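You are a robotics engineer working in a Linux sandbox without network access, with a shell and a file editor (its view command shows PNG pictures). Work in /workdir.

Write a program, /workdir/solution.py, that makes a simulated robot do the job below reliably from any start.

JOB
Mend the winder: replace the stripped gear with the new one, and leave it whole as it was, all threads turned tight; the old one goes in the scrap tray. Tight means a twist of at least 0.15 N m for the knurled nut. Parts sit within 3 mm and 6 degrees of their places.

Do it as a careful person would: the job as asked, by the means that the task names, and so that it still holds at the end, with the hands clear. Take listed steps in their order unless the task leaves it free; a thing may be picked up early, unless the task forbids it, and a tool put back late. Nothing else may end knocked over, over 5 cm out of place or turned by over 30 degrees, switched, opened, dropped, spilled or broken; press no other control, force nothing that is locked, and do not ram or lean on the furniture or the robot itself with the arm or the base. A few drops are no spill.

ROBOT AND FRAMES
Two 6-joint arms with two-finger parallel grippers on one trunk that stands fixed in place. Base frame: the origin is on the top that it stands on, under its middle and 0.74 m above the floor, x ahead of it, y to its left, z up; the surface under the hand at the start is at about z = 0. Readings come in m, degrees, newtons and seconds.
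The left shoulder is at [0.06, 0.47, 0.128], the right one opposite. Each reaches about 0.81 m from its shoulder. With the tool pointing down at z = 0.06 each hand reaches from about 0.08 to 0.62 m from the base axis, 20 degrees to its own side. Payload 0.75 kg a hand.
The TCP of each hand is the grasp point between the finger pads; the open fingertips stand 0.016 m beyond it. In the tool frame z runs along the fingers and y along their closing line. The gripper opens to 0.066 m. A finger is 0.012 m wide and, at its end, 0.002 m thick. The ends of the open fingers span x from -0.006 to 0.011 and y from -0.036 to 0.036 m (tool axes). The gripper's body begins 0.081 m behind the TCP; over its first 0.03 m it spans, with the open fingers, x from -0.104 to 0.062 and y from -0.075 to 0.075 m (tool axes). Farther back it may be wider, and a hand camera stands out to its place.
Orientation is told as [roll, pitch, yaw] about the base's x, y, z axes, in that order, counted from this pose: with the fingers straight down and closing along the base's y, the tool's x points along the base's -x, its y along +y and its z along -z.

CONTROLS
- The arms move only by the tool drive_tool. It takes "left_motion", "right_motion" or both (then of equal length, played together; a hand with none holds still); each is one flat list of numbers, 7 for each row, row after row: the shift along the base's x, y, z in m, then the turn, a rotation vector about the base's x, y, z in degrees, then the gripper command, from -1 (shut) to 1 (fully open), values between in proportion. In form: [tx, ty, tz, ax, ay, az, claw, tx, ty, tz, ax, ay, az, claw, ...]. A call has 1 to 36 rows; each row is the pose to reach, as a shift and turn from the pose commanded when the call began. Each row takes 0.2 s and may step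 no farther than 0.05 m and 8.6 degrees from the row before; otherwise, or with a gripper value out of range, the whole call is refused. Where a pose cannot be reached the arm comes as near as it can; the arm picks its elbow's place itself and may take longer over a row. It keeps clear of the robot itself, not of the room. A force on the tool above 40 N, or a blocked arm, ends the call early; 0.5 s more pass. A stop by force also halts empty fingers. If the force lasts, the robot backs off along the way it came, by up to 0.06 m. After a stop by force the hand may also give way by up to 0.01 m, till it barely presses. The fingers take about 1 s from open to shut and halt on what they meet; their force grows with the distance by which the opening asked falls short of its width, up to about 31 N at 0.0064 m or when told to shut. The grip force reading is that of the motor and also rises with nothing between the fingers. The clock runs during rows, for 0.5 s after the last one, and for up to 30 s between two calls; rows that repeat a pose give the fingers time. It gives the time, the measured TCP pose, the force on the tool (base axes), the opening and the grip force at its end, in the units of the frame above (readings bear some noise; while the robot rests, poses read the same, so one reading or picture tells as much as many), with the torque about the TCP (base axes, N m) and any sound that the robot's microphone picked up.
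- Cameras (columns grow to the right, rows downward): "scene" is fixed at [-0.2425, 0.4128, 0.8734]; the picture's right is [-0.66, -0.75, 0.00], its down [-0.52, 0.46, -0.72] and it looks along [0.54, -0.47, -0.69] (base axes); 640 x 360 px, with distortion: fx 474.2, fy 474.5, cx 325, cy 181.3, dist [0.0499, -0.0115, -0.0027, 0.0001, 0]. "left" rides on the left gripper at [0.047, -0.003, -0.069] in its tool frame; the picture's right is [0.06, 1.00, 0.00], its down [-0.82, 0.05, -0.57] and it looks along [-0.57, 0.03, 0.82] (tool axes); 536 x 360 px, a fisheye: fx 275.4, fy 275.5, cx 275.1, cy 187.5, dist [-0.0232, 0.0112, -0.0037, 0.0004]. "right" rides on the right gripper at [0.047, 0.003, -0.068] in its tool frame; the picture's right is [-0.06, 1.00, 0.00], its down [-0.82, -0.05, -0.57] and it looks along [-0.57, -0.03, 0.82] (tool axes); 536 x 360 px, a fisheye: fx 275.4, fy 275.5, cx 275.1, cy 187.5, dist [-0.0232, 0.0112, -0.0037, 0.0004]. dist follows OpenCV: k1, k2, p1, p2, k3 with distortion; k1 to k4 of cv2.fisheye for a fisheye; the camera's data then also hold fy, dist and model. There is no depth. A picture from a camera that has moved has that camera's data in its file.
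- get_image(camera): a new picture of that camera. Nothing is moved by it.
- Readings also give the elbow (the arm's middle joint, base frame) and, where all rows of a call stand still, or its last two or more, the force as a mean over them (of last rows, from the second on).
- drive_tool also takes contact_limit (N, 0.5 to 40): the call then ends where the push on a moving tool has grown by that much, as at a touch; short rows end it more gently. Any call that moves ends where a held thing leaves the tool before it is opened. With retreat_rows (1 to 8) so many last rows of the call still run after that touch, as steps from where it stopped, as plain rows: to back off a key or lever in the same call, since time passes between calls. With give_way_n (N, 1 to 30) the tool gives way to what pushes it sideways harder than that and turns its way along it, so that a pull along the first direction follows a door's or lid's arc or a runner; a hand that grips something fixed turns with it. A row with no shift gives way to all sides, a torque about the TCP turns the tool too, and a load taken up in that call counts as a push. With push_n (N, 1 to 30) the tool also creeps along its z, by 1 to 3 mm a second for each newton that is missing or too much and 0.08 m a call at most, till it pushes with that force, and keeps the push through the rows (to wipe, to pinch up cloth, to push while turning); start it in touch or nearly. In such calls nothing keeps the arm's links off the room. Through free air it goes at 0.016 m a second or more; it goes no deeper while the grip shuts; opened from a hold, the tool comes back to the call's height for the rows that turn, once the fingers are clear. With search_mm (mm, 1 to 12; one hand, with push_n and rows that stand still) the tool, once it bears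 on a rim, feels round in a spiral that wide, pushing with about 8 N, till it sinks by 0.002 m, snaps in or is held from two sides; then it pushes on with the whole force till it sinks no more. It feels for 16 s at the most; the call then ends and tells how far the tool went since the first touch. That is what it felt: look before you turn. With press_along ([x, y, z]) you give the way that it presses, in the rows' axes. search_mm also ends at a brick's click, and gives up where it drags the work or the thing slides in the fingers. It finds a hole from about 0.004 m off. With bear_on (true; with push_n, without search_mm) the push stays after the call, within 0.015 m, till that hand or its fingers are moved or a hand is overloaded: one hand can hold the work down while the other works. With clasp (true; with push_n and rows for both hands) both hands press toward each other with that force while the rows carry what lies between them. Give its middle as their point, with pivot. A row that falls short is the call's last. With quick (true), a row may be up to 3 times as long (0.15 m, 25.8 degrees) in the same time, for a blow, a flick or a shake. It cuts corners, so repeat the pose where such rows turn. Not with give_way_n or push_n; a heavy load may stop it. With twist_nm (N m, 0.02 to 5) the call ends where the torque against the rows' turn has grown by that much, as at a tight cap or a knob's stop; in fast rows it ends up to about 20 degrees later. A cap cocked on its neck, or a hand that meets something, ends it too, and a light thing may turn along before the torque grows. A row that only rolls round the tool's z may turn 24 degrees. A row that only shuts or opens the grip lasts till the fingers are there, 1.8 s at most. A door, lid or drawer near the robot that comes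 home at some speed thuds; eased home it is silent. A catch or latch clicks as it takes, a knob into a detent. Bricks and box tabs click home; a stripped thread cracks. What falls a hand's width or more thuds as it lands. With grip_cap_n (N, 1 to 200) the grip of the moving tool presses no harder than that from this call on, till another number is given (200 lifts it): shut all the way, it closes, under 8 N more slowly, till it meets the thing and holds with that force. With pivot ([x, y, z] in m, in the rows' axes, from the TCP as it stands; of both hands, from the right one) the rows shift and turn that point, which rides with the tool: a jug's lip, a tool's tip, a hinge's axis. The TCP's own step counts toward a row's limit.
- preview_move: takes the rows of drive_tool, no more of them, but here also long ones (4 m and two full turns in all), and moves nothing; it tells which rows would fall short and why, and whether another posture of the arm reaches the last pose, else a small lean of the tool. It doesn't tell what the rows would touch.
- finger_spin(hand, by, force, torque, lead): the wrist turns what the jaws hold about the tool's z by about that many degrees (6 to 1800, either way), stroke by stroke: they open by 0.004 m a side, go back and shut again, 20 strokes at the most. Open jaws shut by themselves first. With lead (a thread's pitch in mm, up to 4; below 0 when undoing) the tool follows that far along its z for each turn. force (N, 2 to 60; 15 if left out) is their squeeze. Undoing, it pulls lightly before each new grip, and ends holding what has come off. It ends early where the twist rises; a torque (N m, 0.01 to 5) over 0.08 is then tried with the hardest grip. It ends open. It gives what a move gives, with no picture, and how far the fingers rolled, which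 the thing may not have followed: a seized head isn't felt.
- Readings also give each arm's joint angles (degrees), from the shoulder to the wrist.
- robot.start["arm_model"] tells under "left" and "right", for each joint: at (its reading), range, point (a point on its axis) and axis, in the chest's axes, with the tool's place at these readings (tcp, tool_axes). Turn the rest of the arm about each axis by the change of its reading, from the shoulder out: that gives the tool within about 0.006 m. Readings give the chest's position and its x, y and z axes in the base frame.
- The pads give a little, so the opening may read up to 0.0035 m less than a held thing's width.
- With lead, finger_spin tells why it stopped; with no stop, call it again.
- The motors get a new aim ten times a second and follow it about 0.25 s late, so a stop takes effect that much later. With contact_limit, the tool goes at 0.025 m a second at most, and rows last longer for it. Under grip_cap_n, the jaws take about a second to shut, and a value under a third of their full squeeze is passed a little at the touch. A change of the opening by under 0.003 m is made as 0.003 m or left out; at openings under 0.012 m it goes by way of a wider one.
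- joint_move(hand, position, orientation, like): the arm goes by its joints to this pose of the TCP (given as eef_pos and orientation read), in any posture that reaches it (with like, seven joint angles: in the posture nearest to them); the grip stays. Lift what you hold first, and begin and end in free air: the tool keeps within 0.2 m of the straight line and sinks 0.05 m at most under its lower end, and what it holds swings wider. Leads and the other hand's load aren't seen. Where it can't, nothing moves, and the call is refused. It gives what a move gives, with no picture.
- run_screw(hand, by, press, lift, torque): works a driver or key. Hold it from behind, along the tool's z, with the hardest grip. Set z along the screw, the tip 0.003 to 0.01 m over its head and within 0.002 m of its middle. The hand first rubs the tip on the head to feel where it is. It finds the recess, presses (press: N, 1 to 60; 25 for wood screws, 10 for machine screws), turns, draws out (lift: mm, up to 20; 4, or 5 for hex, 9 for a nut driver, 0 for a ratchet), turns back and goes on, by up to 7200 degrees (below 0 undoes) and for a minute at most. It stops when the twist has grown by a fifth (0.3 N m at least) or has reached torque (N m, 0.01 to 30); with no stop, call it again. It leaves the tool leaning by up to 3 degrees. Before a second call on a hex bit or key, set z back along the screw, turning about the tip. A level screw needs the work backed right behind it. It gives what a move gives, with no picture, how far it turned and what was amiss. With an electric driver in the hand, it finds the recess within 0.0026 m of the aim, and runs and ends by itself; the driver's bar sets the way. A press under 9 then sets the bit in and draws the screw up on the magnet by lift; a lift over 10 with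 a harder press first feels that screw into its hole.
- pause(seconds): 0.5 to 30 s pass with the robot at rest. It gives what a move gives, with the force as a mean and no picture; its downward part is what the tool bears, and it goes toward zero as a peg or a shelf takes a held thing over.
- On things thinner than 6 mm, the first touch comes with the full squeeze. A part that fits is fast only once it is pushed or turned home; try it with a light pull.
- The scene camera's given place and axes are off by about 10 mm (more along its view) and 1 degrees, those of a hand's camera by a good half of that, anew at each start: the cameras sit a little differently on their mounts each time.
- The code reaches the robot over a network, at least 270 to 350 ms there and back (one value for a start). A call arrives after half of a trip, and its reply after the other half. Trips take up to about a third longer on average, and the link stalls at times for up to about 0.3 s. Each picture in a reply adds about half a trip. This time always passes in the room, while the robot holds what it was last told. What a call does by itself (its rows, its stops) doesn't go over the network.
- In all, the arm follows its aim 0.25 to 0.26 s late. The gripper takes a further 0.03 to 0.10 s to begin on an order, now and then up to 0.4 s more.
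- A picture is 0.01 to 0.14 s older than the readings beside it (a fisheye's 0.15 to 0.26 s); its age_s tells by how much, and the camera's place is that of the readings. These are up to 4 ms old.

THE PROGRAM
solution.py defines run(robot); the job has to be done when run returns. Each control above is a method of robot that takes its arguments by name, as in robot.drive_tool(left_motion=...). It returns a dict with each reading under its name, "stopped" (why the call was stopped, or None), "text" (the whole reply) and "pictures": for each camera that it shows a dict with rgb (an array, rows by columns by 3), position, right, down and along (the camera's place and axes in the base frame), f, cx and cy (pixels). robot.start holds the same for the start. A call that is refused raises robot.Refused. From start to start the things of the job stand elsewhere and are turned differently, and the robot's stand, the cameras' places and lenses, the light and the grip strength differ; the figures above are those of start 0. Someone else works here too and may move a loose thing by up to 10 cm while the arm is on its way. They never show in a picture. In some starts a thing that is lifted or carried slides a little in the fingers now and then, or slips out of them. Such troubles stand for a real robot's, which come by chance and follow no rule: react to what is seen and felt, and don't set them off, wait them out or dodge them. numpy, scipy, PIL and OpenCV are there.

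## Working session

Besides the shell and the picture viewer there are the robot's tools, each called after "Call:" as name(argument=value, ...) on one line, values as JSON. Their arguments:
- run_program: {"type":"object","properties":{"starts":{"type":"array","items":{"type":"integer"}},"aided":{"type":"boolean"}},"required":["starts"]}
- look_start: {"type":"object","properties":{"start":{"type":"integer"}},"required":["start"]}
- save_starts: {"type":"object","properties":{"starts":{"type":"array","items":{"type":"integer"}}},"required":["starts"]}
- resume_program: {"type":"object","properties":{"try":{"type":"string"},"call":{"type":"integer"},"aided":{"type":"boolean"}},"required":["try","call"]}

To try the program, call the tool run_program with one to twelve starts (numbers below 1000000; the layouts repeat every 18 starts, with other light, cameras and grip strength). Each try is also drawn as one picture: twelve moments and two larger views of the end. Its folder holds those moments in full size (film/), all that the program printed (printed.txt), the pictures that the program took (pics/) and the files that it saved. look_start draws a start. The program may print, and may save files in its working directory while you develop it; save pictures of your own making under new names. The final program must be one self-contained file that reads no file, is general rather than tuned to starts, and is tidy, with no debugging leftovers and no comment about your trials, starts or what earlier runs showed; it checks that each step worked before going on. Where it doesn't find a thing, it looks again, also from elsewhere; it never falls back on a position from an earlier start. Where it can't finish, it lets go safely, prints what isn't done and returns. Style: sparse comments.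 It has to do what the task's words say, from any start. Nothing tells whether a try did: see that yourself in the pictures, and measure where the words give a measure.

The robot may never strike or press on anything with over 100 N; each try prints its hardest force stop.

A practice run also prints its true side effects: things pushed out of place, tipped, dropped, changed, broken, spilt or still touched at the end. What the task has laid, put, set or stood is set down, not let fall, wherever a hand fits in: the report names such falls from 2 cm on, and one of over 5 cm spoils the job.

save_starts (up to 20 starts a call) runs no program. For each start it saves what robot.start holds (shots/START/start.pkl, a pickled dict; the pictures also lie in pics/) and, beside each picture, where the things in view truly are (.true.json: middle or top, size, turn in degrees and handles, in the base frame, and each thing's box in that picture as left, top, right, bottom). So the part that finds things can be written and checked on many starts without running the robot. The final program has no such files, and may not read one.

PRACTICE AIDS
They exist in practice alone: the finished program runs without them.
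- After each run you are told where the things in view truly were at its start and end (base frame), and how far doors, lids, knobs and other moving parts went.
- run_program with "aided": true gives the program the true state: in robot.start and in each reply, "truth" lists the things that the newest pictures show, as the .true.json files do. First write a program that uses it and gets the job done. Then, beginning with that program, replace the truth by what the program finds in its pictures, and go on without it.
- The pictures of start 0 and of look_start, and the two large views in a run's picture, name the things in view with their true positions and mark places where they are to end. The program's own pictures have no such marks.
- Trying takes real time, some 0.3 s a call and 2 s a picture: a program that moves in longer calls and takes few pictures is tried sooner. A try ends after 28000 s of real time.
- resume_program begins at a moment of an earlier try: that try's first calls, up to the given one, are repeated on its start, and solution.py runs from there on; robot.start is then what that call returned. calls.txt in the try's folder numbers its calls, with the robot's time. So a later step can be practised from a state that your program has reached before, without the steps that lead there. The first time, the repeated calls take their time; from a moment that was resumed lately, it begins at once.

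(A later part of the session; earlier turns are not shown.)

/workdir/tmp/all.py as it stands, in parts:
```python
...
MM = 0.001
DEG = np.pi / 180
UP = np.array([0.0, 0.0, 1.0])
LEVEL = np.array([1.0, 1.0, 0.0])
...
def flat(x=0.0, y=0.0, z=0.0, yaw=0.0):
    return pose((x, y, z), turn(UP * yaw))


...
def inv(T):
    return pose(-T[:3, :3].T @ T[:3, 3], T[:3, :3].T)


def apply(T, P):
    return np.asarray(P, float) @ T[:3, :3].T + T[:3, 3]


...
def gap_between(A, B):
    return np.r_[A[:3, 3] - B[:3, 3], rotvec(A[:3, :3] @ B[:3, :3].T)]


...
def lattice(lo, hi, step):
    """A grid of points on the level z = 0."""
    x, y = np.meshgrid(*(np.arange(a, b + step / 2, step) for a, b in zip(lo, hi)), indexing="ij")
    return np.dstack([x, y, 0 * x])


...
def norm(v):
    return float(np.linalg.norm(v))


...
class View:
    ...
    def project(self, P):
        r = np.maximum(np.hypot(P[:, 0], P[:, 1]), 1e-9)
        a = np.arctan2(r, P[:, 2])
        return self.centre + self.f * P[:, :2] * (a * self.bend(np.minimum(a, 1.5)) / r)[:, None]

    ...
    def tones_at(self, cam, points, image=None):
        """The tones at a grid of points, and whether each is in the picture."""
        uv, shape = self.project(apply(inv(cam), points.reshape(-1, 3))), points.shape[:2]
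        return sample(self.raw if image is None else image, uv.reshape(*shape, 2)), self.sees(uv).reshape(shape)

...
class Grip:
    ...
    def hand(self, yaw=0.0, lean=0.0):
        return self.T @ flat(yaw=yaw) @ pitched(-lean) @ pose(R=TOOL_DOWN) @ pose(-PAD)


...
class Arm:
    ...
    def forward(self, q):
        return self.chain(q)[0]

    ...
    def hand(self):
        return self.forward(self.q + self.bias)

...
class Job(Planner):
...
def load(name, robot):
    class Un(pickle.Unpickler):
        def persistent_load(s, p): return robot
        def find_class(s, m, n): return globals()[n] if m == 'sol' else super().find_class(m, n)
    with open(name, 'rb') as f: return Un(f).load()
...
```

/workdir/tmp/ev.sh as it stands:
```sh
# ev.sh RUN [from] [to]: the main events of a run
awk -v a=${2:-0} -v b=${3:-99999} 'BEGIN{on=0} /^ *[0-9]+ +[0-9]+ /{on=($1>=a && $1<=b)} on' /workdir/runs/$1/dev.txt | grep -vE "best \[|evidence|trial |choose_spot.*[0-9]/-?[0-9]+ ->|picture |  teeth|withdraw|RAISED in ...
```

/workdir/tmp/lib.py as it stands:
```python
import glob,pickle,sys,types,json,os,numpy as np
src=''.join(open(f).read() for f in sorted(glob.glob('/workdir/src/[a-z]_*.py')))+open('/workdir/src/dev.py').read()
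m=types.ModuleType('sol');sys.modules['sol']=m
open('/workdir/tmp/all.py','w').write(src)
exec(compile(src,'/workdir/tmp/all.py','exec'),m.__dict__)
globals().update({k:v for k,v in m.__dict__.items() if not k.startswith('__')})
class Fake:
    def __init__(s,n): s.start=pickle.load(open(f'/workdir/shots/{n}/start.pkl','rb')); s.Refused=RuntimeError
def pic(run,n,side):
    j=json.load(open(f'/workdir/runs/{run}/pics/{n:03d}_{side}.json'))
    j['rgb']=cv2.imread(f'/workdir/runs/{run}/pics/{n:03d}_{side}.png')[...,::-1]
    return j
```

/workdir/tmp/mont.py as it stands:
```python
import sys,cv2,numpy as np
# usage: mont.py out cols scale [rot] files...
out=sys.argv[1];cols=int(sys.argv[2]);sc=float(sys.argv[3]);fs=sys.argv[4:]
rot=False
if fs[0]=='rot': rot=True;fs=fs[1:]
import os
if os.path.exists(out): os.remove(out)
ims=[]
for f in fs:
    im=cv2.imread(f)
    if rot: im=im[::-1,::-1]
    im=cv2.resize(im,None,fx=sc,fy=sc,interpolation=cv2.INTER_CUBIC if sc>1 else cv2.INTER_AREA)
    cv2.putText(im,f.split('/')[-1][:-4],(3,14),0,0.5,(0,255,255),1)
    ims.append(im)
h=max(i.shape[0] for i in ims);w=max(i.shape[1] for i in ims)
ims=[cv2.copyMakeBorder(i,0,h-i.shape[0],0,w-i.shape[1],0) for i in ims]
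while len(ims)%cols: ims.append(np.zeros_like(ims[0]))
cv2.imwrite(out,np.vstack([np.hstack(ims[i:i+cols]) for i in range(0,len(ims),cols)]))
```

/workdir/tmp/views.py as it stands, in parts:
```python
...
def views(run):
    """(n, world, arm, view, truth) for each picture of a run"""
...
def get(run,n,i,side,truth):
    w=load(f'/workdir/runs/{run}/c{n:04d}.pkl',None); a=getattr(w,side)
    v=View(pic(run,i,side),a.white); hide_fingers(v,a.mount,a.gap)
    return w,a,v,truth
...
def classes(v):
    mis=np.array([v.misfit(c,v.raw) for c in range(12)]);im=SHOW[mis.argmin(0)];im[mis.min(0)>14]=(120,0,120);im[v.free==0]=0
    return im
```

View /workdir/tmp/a.png

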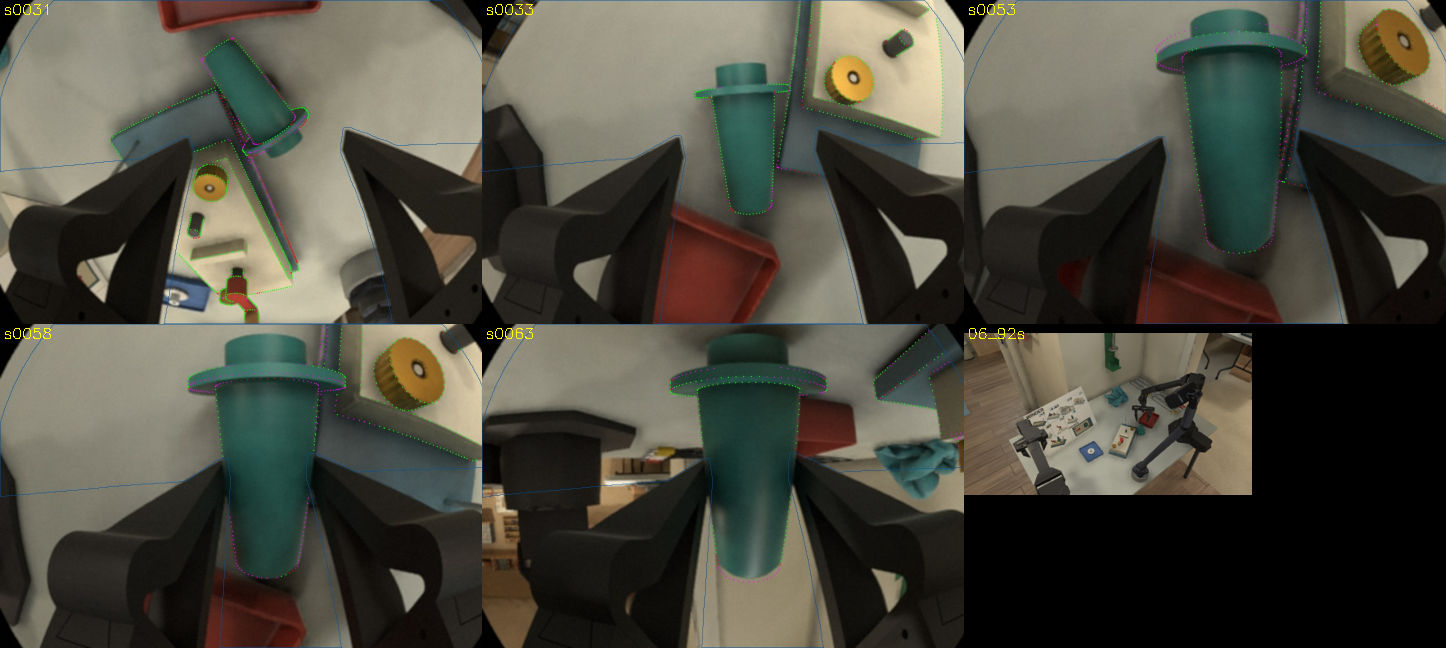

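```bash
cd /workdir && sh tmp/ev.sh 016_start22 38 186 | grep -E "DROP|RAISED|choose_grip|!!|-> True|lower|find|jaws 0 " | cut -c1-135 | head -48
```

```text
 39 75 jaws 0 hand [211.9 3.9 103.5]/167 lean 15.3 j7 -87 Fz -0.1 gap 0.0
 42 79 find crank
 44 84 -> True true [-96.7 -60.4 34. ] yaw -154 tilt 90 | err [-2.7 6.9 5.6] yaw 84.7 tilt 12.5
 51 104 -> True true [-96.7 -60.4 34. ] yaw -154 tilt 90 | err [-28.5 14.3 25.6] yaw 13.5 tilt 79.0
 57 121 -> True true [-96.7 -60.4 34. ] yaw -154 tilt 90 | err [5.1 5.6 -25.8] yaw 156.4 tilt 173.7
 63 140 -> True true [-96.7 -60.4 34. ] yaw -154 tilt 90 | err [-9.1 5.2 -0.4] yaw 102.1 tilt 19.3
 67 155 -> True true [-96.7 -60.4 34. ] yaw -154 tilt 90 | err [2.4 5.5 -8.5] yaw 56.0 tilt 15.1
 67 155 choose_grip crank None -> [left,,[0. 0. 19.]/180,False] lean 0
 70 166 -> True true [-96.7 -60.4 34. ] yaw -154 tilt 90 | err [11.9 7.9 -17.1] yaw 2.5 tilt 83.2
 70 166 choose_grip crank None -> [right,,[-49.2 8. 37.3]/-90,False] lean 95
 74 181 !! drive_tool {'contact_limit': 20} ["stopped in row 3 (right hand): contact
 77 185 choose_grip crank None -> [right,,[-49.2 8. 37.3]/-90,False] lean 95
 80 191 !! drive_tool {'contact_limit': 20} ["stopped in row 2 (right hand): contact
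 83 195 choose_grip crank None -> [right,,[-49.4 8. 37.3]/-88,False] lean 95
 86 202 !! drive_tool {'contact_limit': 20} ["stopped in row 3 (right hand): contact
 89 206 choose_grip crank None -> [right,,[-49.2 8. 37.3]/-90,False] lean 95
 92 212 !! drive_tool {'contact_limit': 20} ["stopped in row 4 (right hand): contact
 95 217 choose_grip crank None -> [right,,[-49.8 7.9 39.4]/-86,False] lean 80
 98 223 !! drive_tool {'contact_limit': 20} ["stopped in row 3 (right hand): contact
 101 227 choose_grip crank None -> [right,,[-49.8 8. 38. ]/-86,False] lean 90
 106 237 find crank
 110 249 RAISED in travel the right hand was held up on its way
 113 253 find crank
 122 280 -> True true [-97.5 -60.9 34. ] yaw -153 tilt 90 | err [-10.7 1.2 -12.2] yaw 78.8 tilt 160.3
 128 302 -> True true [-97.5 -60.9 34. ] yaw -153 tilt 90 | err [380.6 246.7 2. ] yaw -90.7 tilt 105.3
 134 320 -> True true [-97.5 -60.9 34. ] yaw -153 tilt 90 | err [17.7 9.6 20.3] yaw 158.5 tilt 82.4
 138 337 -> True true [-97.5 -60.9 34. ] yaw -153 tilt 90 | err [1.7 7.3 -2.7] yaw 60.4 tilt 3.0
 138 337 choose_grip crank None -> [right,,[0. 0. 19.]/180,False] lean 0
 140 342 -> True true [-97.5 -60.9 34. ] yaw -153 tilt 90 | err [-1.6 2. -4.1] yaw -74.2 tilt 91.7
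 140 342 choose_grip crank None -> [right,,[-55.1 1.8 43.1]/-17,False] lean 50
 146 356 jaws 0 hand [255.7 -0.9 63.5]/-3 lean 41.5 j7 56 Fz 1.5 gap 16.6
 156 377 lower right [424.8 -38.2 37.7]/85 0.02366 7 7 -> False hand [425.7 -36.3 35.1]/85 lean 56.0 j7 -109 Fz 7.3 gap 16.6
 159 382 find crank
 161 385 -> True true [-174. 103.1 21. ] yaw -136 tilt 19 | err [-1.3 1.7 -5.1] yaw -0.7 tilt 18.9
 163 390 -> True true [-174. 103.1 21. ] yaw -136 tilt 19 | err [0.3 2.4 1.5] yaw -1.1 tilt 16.2
 163 390 choose_grip crank [268.8 -60.4 64. ]/-119 -> [right,,[0. 0. 19.]/180,True] lean 0
 170 408 jaws 0 hand [412.4 15.5 28.3]/-75 lean 19.5 j7 117 Fz -0.2 gap 23.0
 178 422 lower right [268.6 -61.9 97.3]/62 0.0993 -> True hand [268.4 -61.6 97.6]/62 lean 1.0 j7 -2 Fz -0.2 gap 23.0
 181 427 !! drive_tool {} ['heard: snap'] 
 181 427 lower right [268.6 -61.9 86.8]/62 0.0818 26 12 0.004 -> False hand [268.5 -61.3 88. ]/62 lean 0.9 j7 -2 Fz 15.4 gap 23.0
```

```bash
cd /workdir && R=runs/016_start22; ls $R/s00[4-7]*.jpg | tr '\n' ' ' | sed 's#runs/016_start22/##g'; python tmp/mont.py tmp/a.png 3 0.45 $R/s0044.jpg $R/s0046.jpg $R/s0067.jpg $R/s0070.jpg $R/s0073.jpg $R/s0140.jpg
```

```text
s0044.jpg s0046.jpg s0048.jpg s0051.jpg s0053.jpg s0055.jpg s0057.jpg s0059.jpg s0061.jpg s0063.jpg s0065.jpg s0067.jpg s0070.jpg s0073.jpg s0079.jpg 
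```

View /workdir/tmp/a.png

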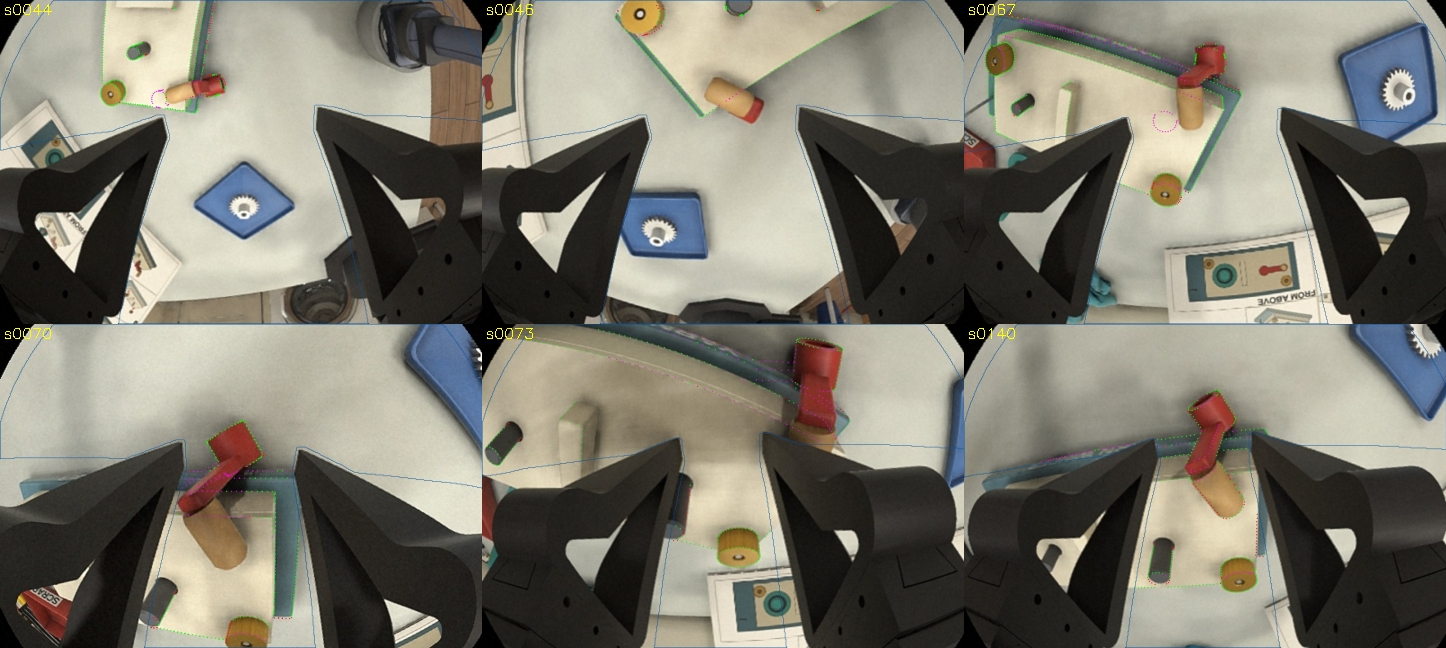

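```bash
cd /workdir && for r in 27 29 30 31; do echo "== $r"; sh tmp/ev.sh 016_start$r 11 60 | grep -E "DROP|RAISED|choose_grip|!!|-> True|-> False|lower" | cut -c1-125 | head -11; done
```

```text
== 27
 19 39 DROP new gear [289.5 144.7 17.7]/-0
 27 50 -> False true [-123.4 128.6 13. ] yaw -12 tilt 0 | err [-1.8 -1. 17.5] yaw -0.1 tilt 0.1
 29 56 -> False true [-123.4 128.6 13. ] yaw -12 tilt 0 | err [-3.3 -1.7 17.5] yaw -0.3 tilt 0.1
 32 66 -> False true [-123.4 128.6 13. ] yaw -12 tilt 0 | err [-5.8 -3.4 17.5] yaw -0.1 tilt 0.1
 34 74 -> False true [-123.4 128.6 13. ] yaw -12 tilt 0 | err [-5. -2.7 17.5] yaw -0.0 tilt 0.1
 36 79 -> False true [-123.4 128.6 13. ] yaw -12 tilt 0 | err [-5. -2.7 17.5] yaw -0.0 tilt 0.1
 38 83 -> False true [-123.4 128.6 13. ] yaw -12 tilt 0 | err [-5.5 -3.2 17.5] yaw -0.6 tilt 0.1
 40 88 -> False true [-123.4 128.6 13. ] yaw -12 tilt 0 | err [-4.9 -2.6 17.5] yaw -0.6 tilt 0.1
 42 94 -> True true [-123.4 128.6 13. ] yaw -12 tilt 0 | err [378.9 -111.6 19.6] yaw -2.3 tilt 90.0
 45 106 -> False true [-123.4 128.6 13. ] yaw -12 tilt 0 | err [377.5 -97.3 19.6] yaw -1.1 tilt 90.0
 47 112 -> False true [-123.4 128.6 13. ] yaw -12 tilt 0 | err [377.8 -98.3 19.6] yaw -1.2 tilt 90.0
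== 29
 20 42 DROP new gear [378.7 126. 28.1]/-1
 28 54 -> False true [-198. 72. 13.] yaw -4 tilt 0 | err [-5.4 -6.6 25.2] yaw -0.2 tilt 40.0
 30 61 -> False true [-198. 72. 13.] yaw -4 tilt 0 | err [-5.7 -7.1 25.2] yaw -0.1 tilt 40.0
 33 71 -> False true [-198. 72. 13.] yaw -4 tilt 0 | err [-5.6 -7.6 25.2] yaw -0.1 tilt 40.0
 35 78 -> False true [-198. 72. 13.] yaw -4 tilt 0 | err [-5.6 -7.5 25.2] yaw -0.0 tilt 40.0
 37 83 -> False true [-198. 72. 13.] yaw -4 tilt 0 | err [-5.7 -7.6 25.2] yaw 0.1 tilt 40.0
 39 87 -> False true [-198. 72. 13.] yaw -4 tilt 0 | err [-7.2 -9.2 25.2] yaw -0.6 tilt 40.0
 41 92 -> False true [-198. 72. 13.] yaw -4 tilt 0 | err [-7.7 -9.8 25.2] yaw -0.6 tilt 40.0
 43 97 -> False true [-198. 72. 13.] yaw -4 tilt 0 | err [-7.7 -9.8 25.2] yaw -0.6 tilt 40.0
 45 104 -> False true [-198. 72. 13.] yaw -4 tilt 0 | err [-7.5 -9.6 25.2] yaw -0.5 tilt 40.0
 48 111 -> False true [-198. 72. 13.] yaw -4 tilt 0 | err [-8.5 -7.9 25.2] yaw -0.1 tilt 40.0
== 30
 20 41 DROP new gear [257.3 86.3 28.2]/1
 28 53 -> False true [-41.7 -174.4 13. ] yaw 54 tilt 0 | err [-6.9 -3.8 27.2] yaw 1.1 tilt 25.1
 30 59 -> False true [-41.7 -174.4 13. ] yaw 54 tilt 0 | err [-6.3 -3.7 27.2] yaw 1.1 tilt 25.1
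 33 69 -> False true [-41.7 -174.4 13. ] yaw 54 tilt 0 | err [-6.4 -3.1 27.2] yaw 0.8 tilt 25.1
 36 77 -> False true [-41.7 -174.4 13. ] yaw 54 tilt 0 | err [-6.5 -3.4 27.2] yaw 0.3 tilt 25.1
 38 82 -> False true [-41.7 -174.4 13. ] yaw 54 tilt 0 | err [-7.2 -5.5 27.2] yaw -1.1 tilt 25.1
 40 86 -> False true [-41.7 -174.4 13. ] yaw 54 tilt 0 | err [-7.3 -6.6 27.2] yaw -1.2 tilt 25.1
 42 91 -> False true [-41.7 -174.4 13. ] yaw 54 tilt 0 | err [-7.3 -6.8 27.2] yaw -1.3 tilt 25.1
 44 96 -> False true [-41.7 -174.4 13. ] yaw 54 tilt 0 | err [-7.4 -6.7 27.2] yaw -1.4 tilt 25.1
 46 104 -> False true [-41.7 -174.4 13. ] yaw 54 tilt 0 | err [-7.4 -6.7 27.2] yaw -1.5 tilt 25.1
 49 110 -> True true [-41.7 -174.4 13. ] yaw 54 tilt 0 | err [-41.3 126.9 45.5] yaw 5.9 tilt 96.2
== 31
 27 54 lower left [156.9 123.3 23.3]/-47 0.009322 7 7 -> False hand [156.7 122.6 27. ]/-47 lean 3.2 j7 -32 Fz 10.5 gap 16.5
```

```bash
cd /workdir && cat > /tmp/t.py <<'E'
from views import *
ims=[]
for run,n in (('016_start27',27),('016_start29',28),('016_start30',28),('016_start31',31)):
    V=views(run);n=min(k for k in V if k>=n)
    w,a,v,truth=get(*V[n]);cam=a.hand@a.mount
    t=next(t for t in truth if t['name']=='new gear');b=t['box'];cx,cy=(b[0]+b[2])//2,(b[1]+b[3])//2
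    h=max(b[2]-b[0],b[3]-b[1])
    s=lambda im:cv2.resize(cv2.getRectSubPix(im,(2*h,2*h),(float(cx),float(cy))),(330,330),interpolation=cv2.INTER_CUBIC)
    ims.append(np.vstack([s(v.rgb.astype(np.uint8)[...,::-1].copy()),s(classes(v))]));print(run,n,h)
cv2.imwrite('tmp/a.png',np.hstack(ims))
E
PYTHONPATH=$PYTHONPATH:tmp python /tmp/t.py; sh tmp/ev.sh 016_start31 17 22 | grep -v "look\|true"
```

```text
 19 37 park left new gear
 19 37 choose_spot right cover [9.9 0. 24. ]/90 -> [0.1626,[305. -55. 0.]/-90] tilt 0
 19 37 choose_spot left new gear [0.3 -0.9 26.4]/-51 [] -> [0.2,[155. 125. 0.]/0] tilt 0
 20 40 travel left [270. 155.1 45.1]/-54 hand [268.8 155. 43.2]/-54 lean 0.9 j7 -3 Fz -0.7 gap 16.5
 21 43 free_hands Traceback (most recent call last):
  File "/tmp/t.py", line 6, in <module>
    t=next(t for t in truth if t['name']=='new gear');b=t['box'];cx,cy=(b[0]+b[2])//2,(b[1]+b[3])//2
                                                        ~^^^^^^^
KeyError: 'box'
```

View /workdir/tmp/a.png

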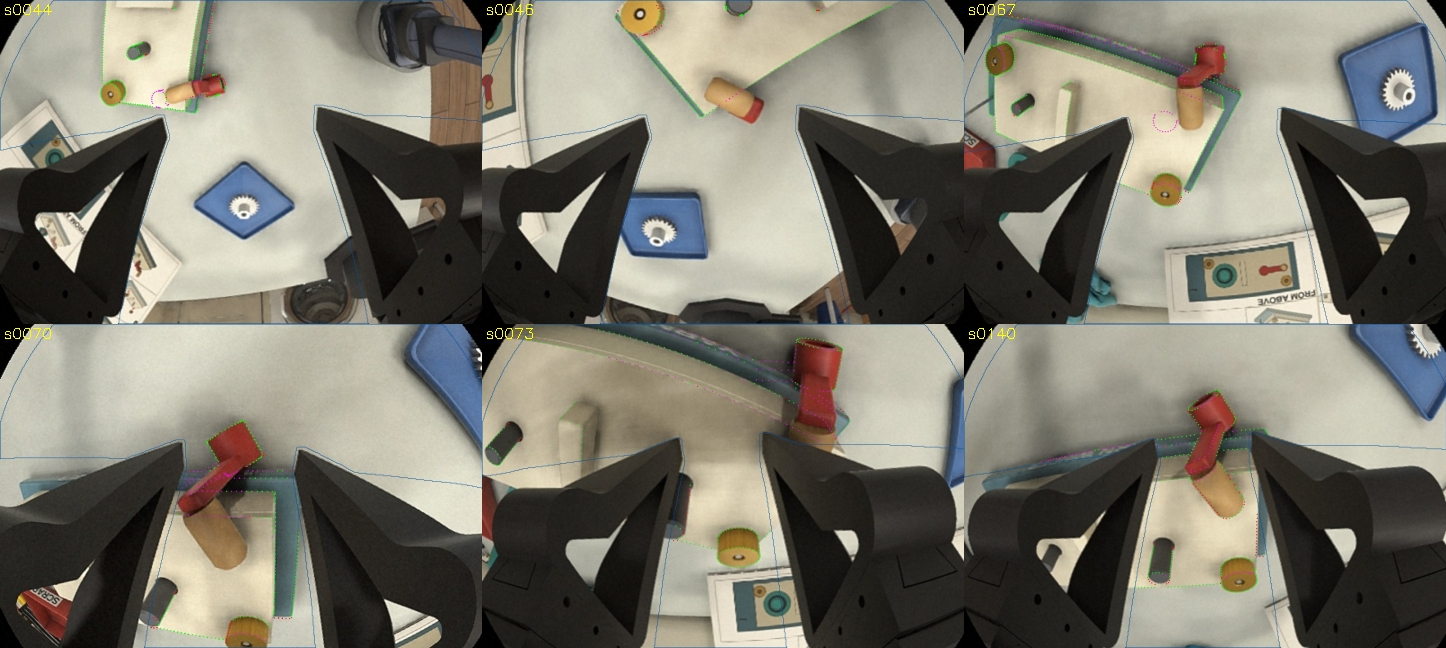

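```bash
cd /workdir && cat >> tmp/views.py <<'E'
def true_at(w,truth,name):
    """a thing's true centre, carried into the program's frame by way of the winder"""
    tw=next(t for t in truth if t['name']=='yarn winder');t=next(t for t in truth if t['name']==name)
    return apply(w.winder.T@inv(flat(*tw['centre'][:2],0,tw['yaw']*DEG)),t['centre'])
E
cat > /tmp/t.py <<'E'
from views import *
ims=[]
for run,n in (('016_start27',27),('016_start29',28),('016_start30',28),('016_start31',31)):
    V=views(run);n=min(k for k in V if k>=n)
    w,a,v,truth=get(*V[n]);cam=a.hand@a.mount
    P=apply(inv(cam),true_at(w,truth,'new gear'));cx,cy=v.project(P[None])[0];h=int(.05*275/norm(P))
    s=lambda im:cv2.resize(cv2.getRectSubPix(im,(2*h,2*h),(float(cx),float(cy))),(300,300),interpolation=cv2.INTER_CUBIC)
    ims.append(np.vstack([s(v.rgb.astype(np.uint8)[...,::-1].copy()),s(classes(v))]));print(run,n,h)
cv2.imwrite('tmp/a.png',np.hstack(ims))
E
PYTHONPATH=$PYTHONPATH:tmp python /tmp/t.py
```

```text
016_start27 27 49
016_start29 28 49
016_start30 28 46
016_start31 31 106
```

View /workdir/tmp/a.png

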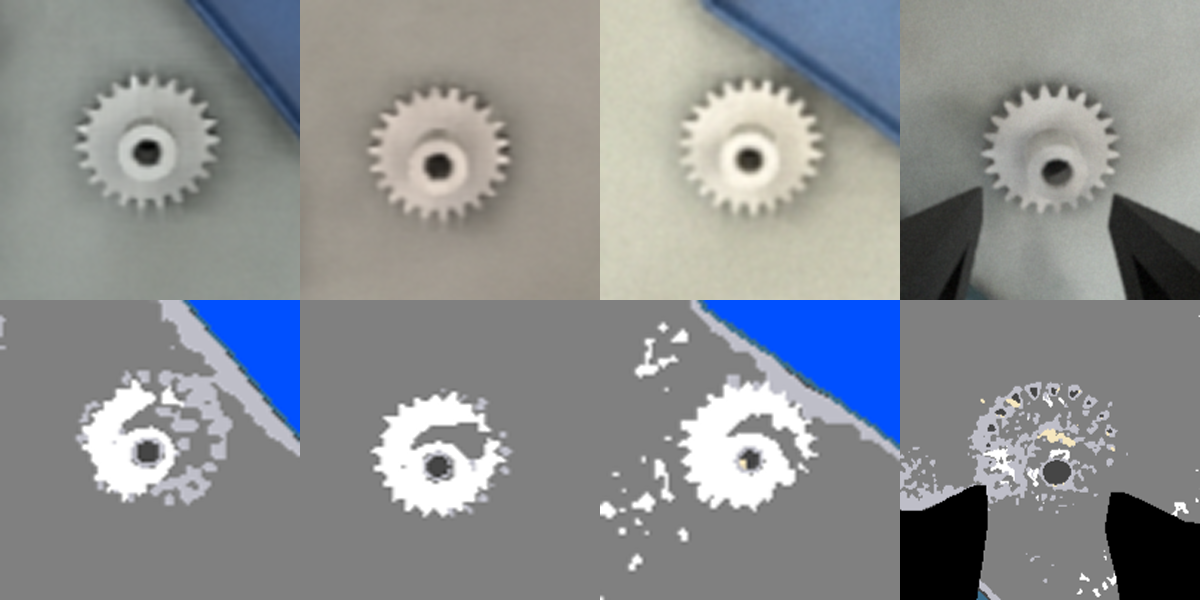

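```bash
cd /workdir && cat > /tmp/t.py <<'E'
from views import *
def teeth_map(light,cell,cog,clip=0.05):
    x,y,_=lattice((-.03,-.03),(.03,.03),cell).T
    n=int(0.03/cell);x,y=np.mgrid[-n:n+1,-n:n+1]*cell
    kernel=np.exp(1j*cog.teeth*np.arctan2(y,x)-((np.hypot(x,y)-cog.teeth*MM)/(2*MM))**2)
    fine=((light-cv2.blur(light,(5,5)))/clip).clip(-1,1)
    return np.hypot(cv2.filter2D(fine,-1,kernel.real),cv2.filter2D(fine,-1,kernel.imag))/np.abs(kernel).sum()
for run in ('016_start27','016_start29','016_start30'):
    V=views(run);out=[]
    for n in [k for k in V if 24<k<70]:
        w,a,v,truth=get(*V[n]);cam=a.hand@a.mount
        try:p=true_at(w,truth,'new gear')
        except StopIteration: continue
        cell=max(1.1*MM,1.2*norm(cam[:3,3]-p)/275)
        grid=lattice((-.4,-.4),(.4,.4),cell)+p*LEVEL+UP*0.012
        tones,seen=v.tones_at(cam,grid);m=teeth_map(tones[...,2],cell,w.new.cog)*seen
        d=np.linalg.norm((grid-p)[...,:2],axis=2)
        if seen[d<.02].mean()>.3: out.append('%.0f:%.2f/%.2f'%(norm(cam[:3,3]-p)*100,m[d<.02].max(),m[d>.03].max()))
    print(run,' '.join(out))
E
PYTHONPATH=$PYTHONPATH:tmp python /tmp/t.py
```

```text
016_start27 28:0.46/0.14 28:0.49/0.16 28:0.48/0.12 39:0.28/0.11 38:0.14/0.10 43:0.20/0.08 35:0.39/0.11 36:0.35/0.09 48:0.07/0.07 46:0.07/0.11 62:0.04/0.10 46:0.09/0.09 35:0.05/0.11
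016_start29 28:0.44/0.14 28:0.51/0.15 28:0.45/0.16 43:0.09/0.06 39:0.30/0.07 37:0.32/0.08 38:0.32/0.08 46:0.13/0.06 54:0.05/0.06 47:0.06/0.10
016_start30 30:0.44/0.12 29:0.46/0.13 30:0.48/0.13 39:0.27/0.07 47:0.08/0.07 38:0.33/0.08 40:0.20/0.07 43:0.20/0.11 28:0.34/0.15 58:0.06/0.08 17:0.40/0.12 17:0.40/0.14 13:0.42/0.14 9:0.22/0.13 10:0.23/0.11 10:0.19/0.13
```

```bash
cd /workdir && cat > tmp/mv.py <<'E'
from lib import *
rows=[];bad=[]
for f in sorted(glob.glob(f'/workdir/runs/{sys.argv[1]}*/moves.pkl')):
    run=f.split('/')[-2];job=Job(Fake(int(run.split('start')[1])%36))
    for n,side,start,path,q,unsure in load(f,None):
        a=getattr(job,side);e=q-path[-1]
        moved=np.abs(np.diff([start,*path[:-1],q],axis=0)).sum(0);lim=4*np.sqrt(unsure+(0.003*moved)**2+(0.22*DEG)**2)+0.6*DEG
        d=gap_between(a.forward(q),a.forward(path[-1]))/U
        rows.append((*d[:3],norm(d[3:]),(np.abs(e)/lim).max(),len(path)))
        if (np.abs(e)/lim).max()>.75: print(run[4:],n,side,'err',e/DEG,'q',np.round(path[-1]/DEG).astype(int),'at',np.round(a.forward(path[-1])[:3,3]/MM).astype(int),'%.1f'%(np.abs(e)/lim).max())
r=np.array(rows);ok=r[:,4]<1
for name,m in (('short',ok&(r[:,5]<=2)),('long',ok&(r[:,5]>2))):
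    print(name,m.sum(),'rms',np.sqrt((r[m,:4]**2).mean(0)).round(2),'p95',np.percentile(np.abs(r[m,:4]),95,axis=0))
E
PYTHONPATH=$PYTHONPATH:tmp python tmp/mv.py 016
```

```text
start18 4 right err [ 0.4  0.7 -1.6 -0.1  0.9  0. ] q [ 32   1  75  -1 105  32] at [ 358 -284  298] 0.9
start21 6 right err [ 1.  -0.4  0.4 -0.1 -0.2  1.4] q [ 38 -32 106   2 107  39] at [ 195 -355  299] 0.8
start22 110 right err [-0.  -0.8  1.7 -0.  -1.1  0. ] q [  66   30   49    1  100 -114] at [257 -14 219] 1.0
start22 119 right err [-0.2  1.  -1.6  0.1  1.  -0.3] q [ 70  30  49   1 100 109] at [231  -3 220] 0.9
start27 60 right err [-5.1 -6.9  5.9 -0.   1.4  9. ] q [ 96  34  62   2  82 -50] at [  0  50 109] 5.1
start27 64 right err [-11.7 -12.9   4.6  19.3   2.5 -25.2] q [109  27  92 -45  48  89] at [-7 57 73] 11.2
start27 73 right err [  0.1 -18.9  48.8 -22.3 -43.9  51.6] q [ 97  34  41   2 103   1] at [ -9  40 221] 22.3
start27 77 right err [  1.6 -12.2  37.4 -21.7 -28.9  43.5] q [ 97  34  41   2 103   1] at [ -9  40 221] 0.9
start27 79 right err [  3.1 -12.2  37.1 -21.3 -28.9 154.9] q [  96   34   41    1  103 -110] at [  5  42 220] 35.5
start27 85 right err [  2.   -8.4  30.8 -18.1 -22.8 144.2] q [  96   34   41    1  103 -110] at [  5  42 220] 32.2
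start27 91 right err [  0.6  -5.   24.8 -15.1 -16.7 134.6] q [  96   34   41    2  103 -111] at [  5  42 221] 31.3
start27 95 right err [-11.9  -1.2  31.6   1.5 -27.4 173.3] q [ 97  34  41   2 103   1] at [ -8  40 221] 1.3
start27 100 right err [-1.  -1.8  6.4 -0.5 -4.1 17.3] q [ 97  34  41   2 103   1] at [ -8  40 221] 3.9
start27 106 right err [  0.4  -0.7   5.9  -0.3  -4.4 128.2] q [  96   34   41    2  103 -110] at [  4  40 220] 34.1
start31 21 left err [ 0.3  0.3 -0.2 -7.1  0.  -6.9] q [ 56  -2 139   9   2   3] at [273 151  58] 4.6
short 40 rms [0.8 1.2 2.  0.3] p95 [1.4 2.6 6.1 0.5]
long 321 rms [7.6 3.3 9.2 5.5] p95 [2.6 2.4 4.  0.6]
```

```bash
cd /workdir && cat > /tmp/t.py <<'E'
from lib import *
run='016_start22';job=Job(Fake(22));log={n:(k,r) for n,_,k,r in load(f'/workdir/runs/{run}/log.pkl',None)}
for n,side,start,path,q,unsure in load(f'/workdir/runs/{run}/moves.pkl',None):
    if 100<n<124:
        a=getattr(job,side);d=gap_between(a.forward(q),a.forward(path[-1]))/U
        print(n,len(path),len(log[n][0][side+'_motion'])//7,'moved',(path[-1]-start)/DEG,'last',(path[-1]-path[max(0,len(path)-2)])[:3]/DEG,'err',(q-path[-1])/DEG,d[:3],np.sqrt(unsure[:3])/DEG)
E
PYTHONPATH=$PYTHONPATH:tmp python /tmp/t.py | sed -E 's/ +/ /g'; sh tmp/ev.sh 016_start22 101 113 | grep -v "true\|abs err" | cut -c1-120
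```

```text
102 5 8 moved [ 3.9 0.2 5.6 -9.3 -9. 5.4] last [0. 1.6 2.4] err [ 0.2 -0.7 -0.3 -0.2 0.6 0.4] [-1.3 0.6 6.7] [0.8 0.8 0.8]
107 1 4 moved [-0. -1.3 -2.7 0.1 4. -0.2] last [0. 0. 0.] err [ 0. 0.5 0.5 -0. -0.8 0.1] [-0.2 0.1 -6.5] [0.2 0.2 0.2]
108 11 14 moved [ 1. -0.6 -21.7 2.9 22.9 -72.9] last [ 0.1 0.5 -3.1] err [-0.1 0. 1. -0.3 -1. 0.1] [ 2. -0.2 -5.4] [0.2 0.2 0.2]
110 16 19 moved [ -1.4 5.5 -10.1 0.4 5.1 -111.7] last [-0.1 0.4 -0.7] err [-0. -0.8 1.7 -0. -1.1 0. ] [-0.4 -1.6 -1.4] [0.2 0.1 0.1]
114 16 19 moved [ 1.7 -5.7 11.8 0.1 -5.5 111.6] last [ 0.1 -0.3 0.7] err [ 0.1 -0.5 1.3 -0.3 -0.9 -0.2] [-0.3 -1.4 -2.8] [0.2 0.9 1.7]
116 16 19 moved [ -1.7 6. -10.4 0.3 4.7 -111.5] last [-0.1 0.4 -0.7] err [-0.1 -0.4 0.9 0.1 -0.4 0.4] [-0.3 -1.4 -0.9] [0.1 0.2 0.2]
119 31 10 moved [ 3.3 0.4 -1. -0.2 -0. 222.5] last [ 0.1 0. -0. ] err [-0.2 1. -1.6 0.1 1. -0.3] [ 2. 1.5 -0.9] [0.1 0.2 0.2]
121 6 9 moved [ 0.7 -26.4 23.9 -0.2 2.2 -40. ] last [ 0.2 -3.8 2.3] err [-0.2 0.3 -0.6 0.1 0.7 0.1] [ 1. -0.7 1.3] [0.1 0.1 0.1]
123 17 20 moved [ -3.1 28.4 -8.7 -0.2 -19.8 -122.4] last [-0.1 2.2 -1.7] err [ 0.1 0.4 -0.1 -0.1 -0.3 0.1] [-0.2 1.5 -2.8] [0.1 0.1 0.1]
 101 227 take crank None
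 101 227 choose_spot left crank [-49.8 8. 38. ]/-86 -> [0.7654,[423.7 47.4 9. ]/-39] tilt 51
 101 227 choose_spot right crank [-49.8 8. 38. ]/-86 -> [0.6781,[412.8 -69. 9. ]/96] tilt 51
 101 227 choose_grip crank None -> [right,,[-49.8 8. 38. ]/-86,False] lean 90
 102 231 travel right [247.9 -37.5 60. ]/-4 0.0344 hand [246.6 -36.9 66.6]/-4 lean 3.2 j7 71 Fz 11.1 gap 35.5
 103 231 look crank winder 0.54 crank 0.48 / winder 0.55
 103 231 free_hands 
 105 235 jaws 0.0355 hand [246.5 -36.8 67.2]/-4 lean 3.2 j7 71 Fz 9.2 gap 35.2
 106 237 find crank
 108 243 travel right [229.9 -28.2 220. ]/69 0.066 hand [231.9 -28.3 214.6]/69 lean 0.3 j7 -2 Fz -0.4 gap 65.6
 109 243 look winder 0.87
 110 249 RAISED in travel the right hand was held up on its way
 110 249 free_hands 
 112 252 jaws 0.0656 hand [250.6 -14.9 211.5]/179 lean 0.4 j7 -113 Fz 1.2 gap 65.6
 113 253 find crank
```

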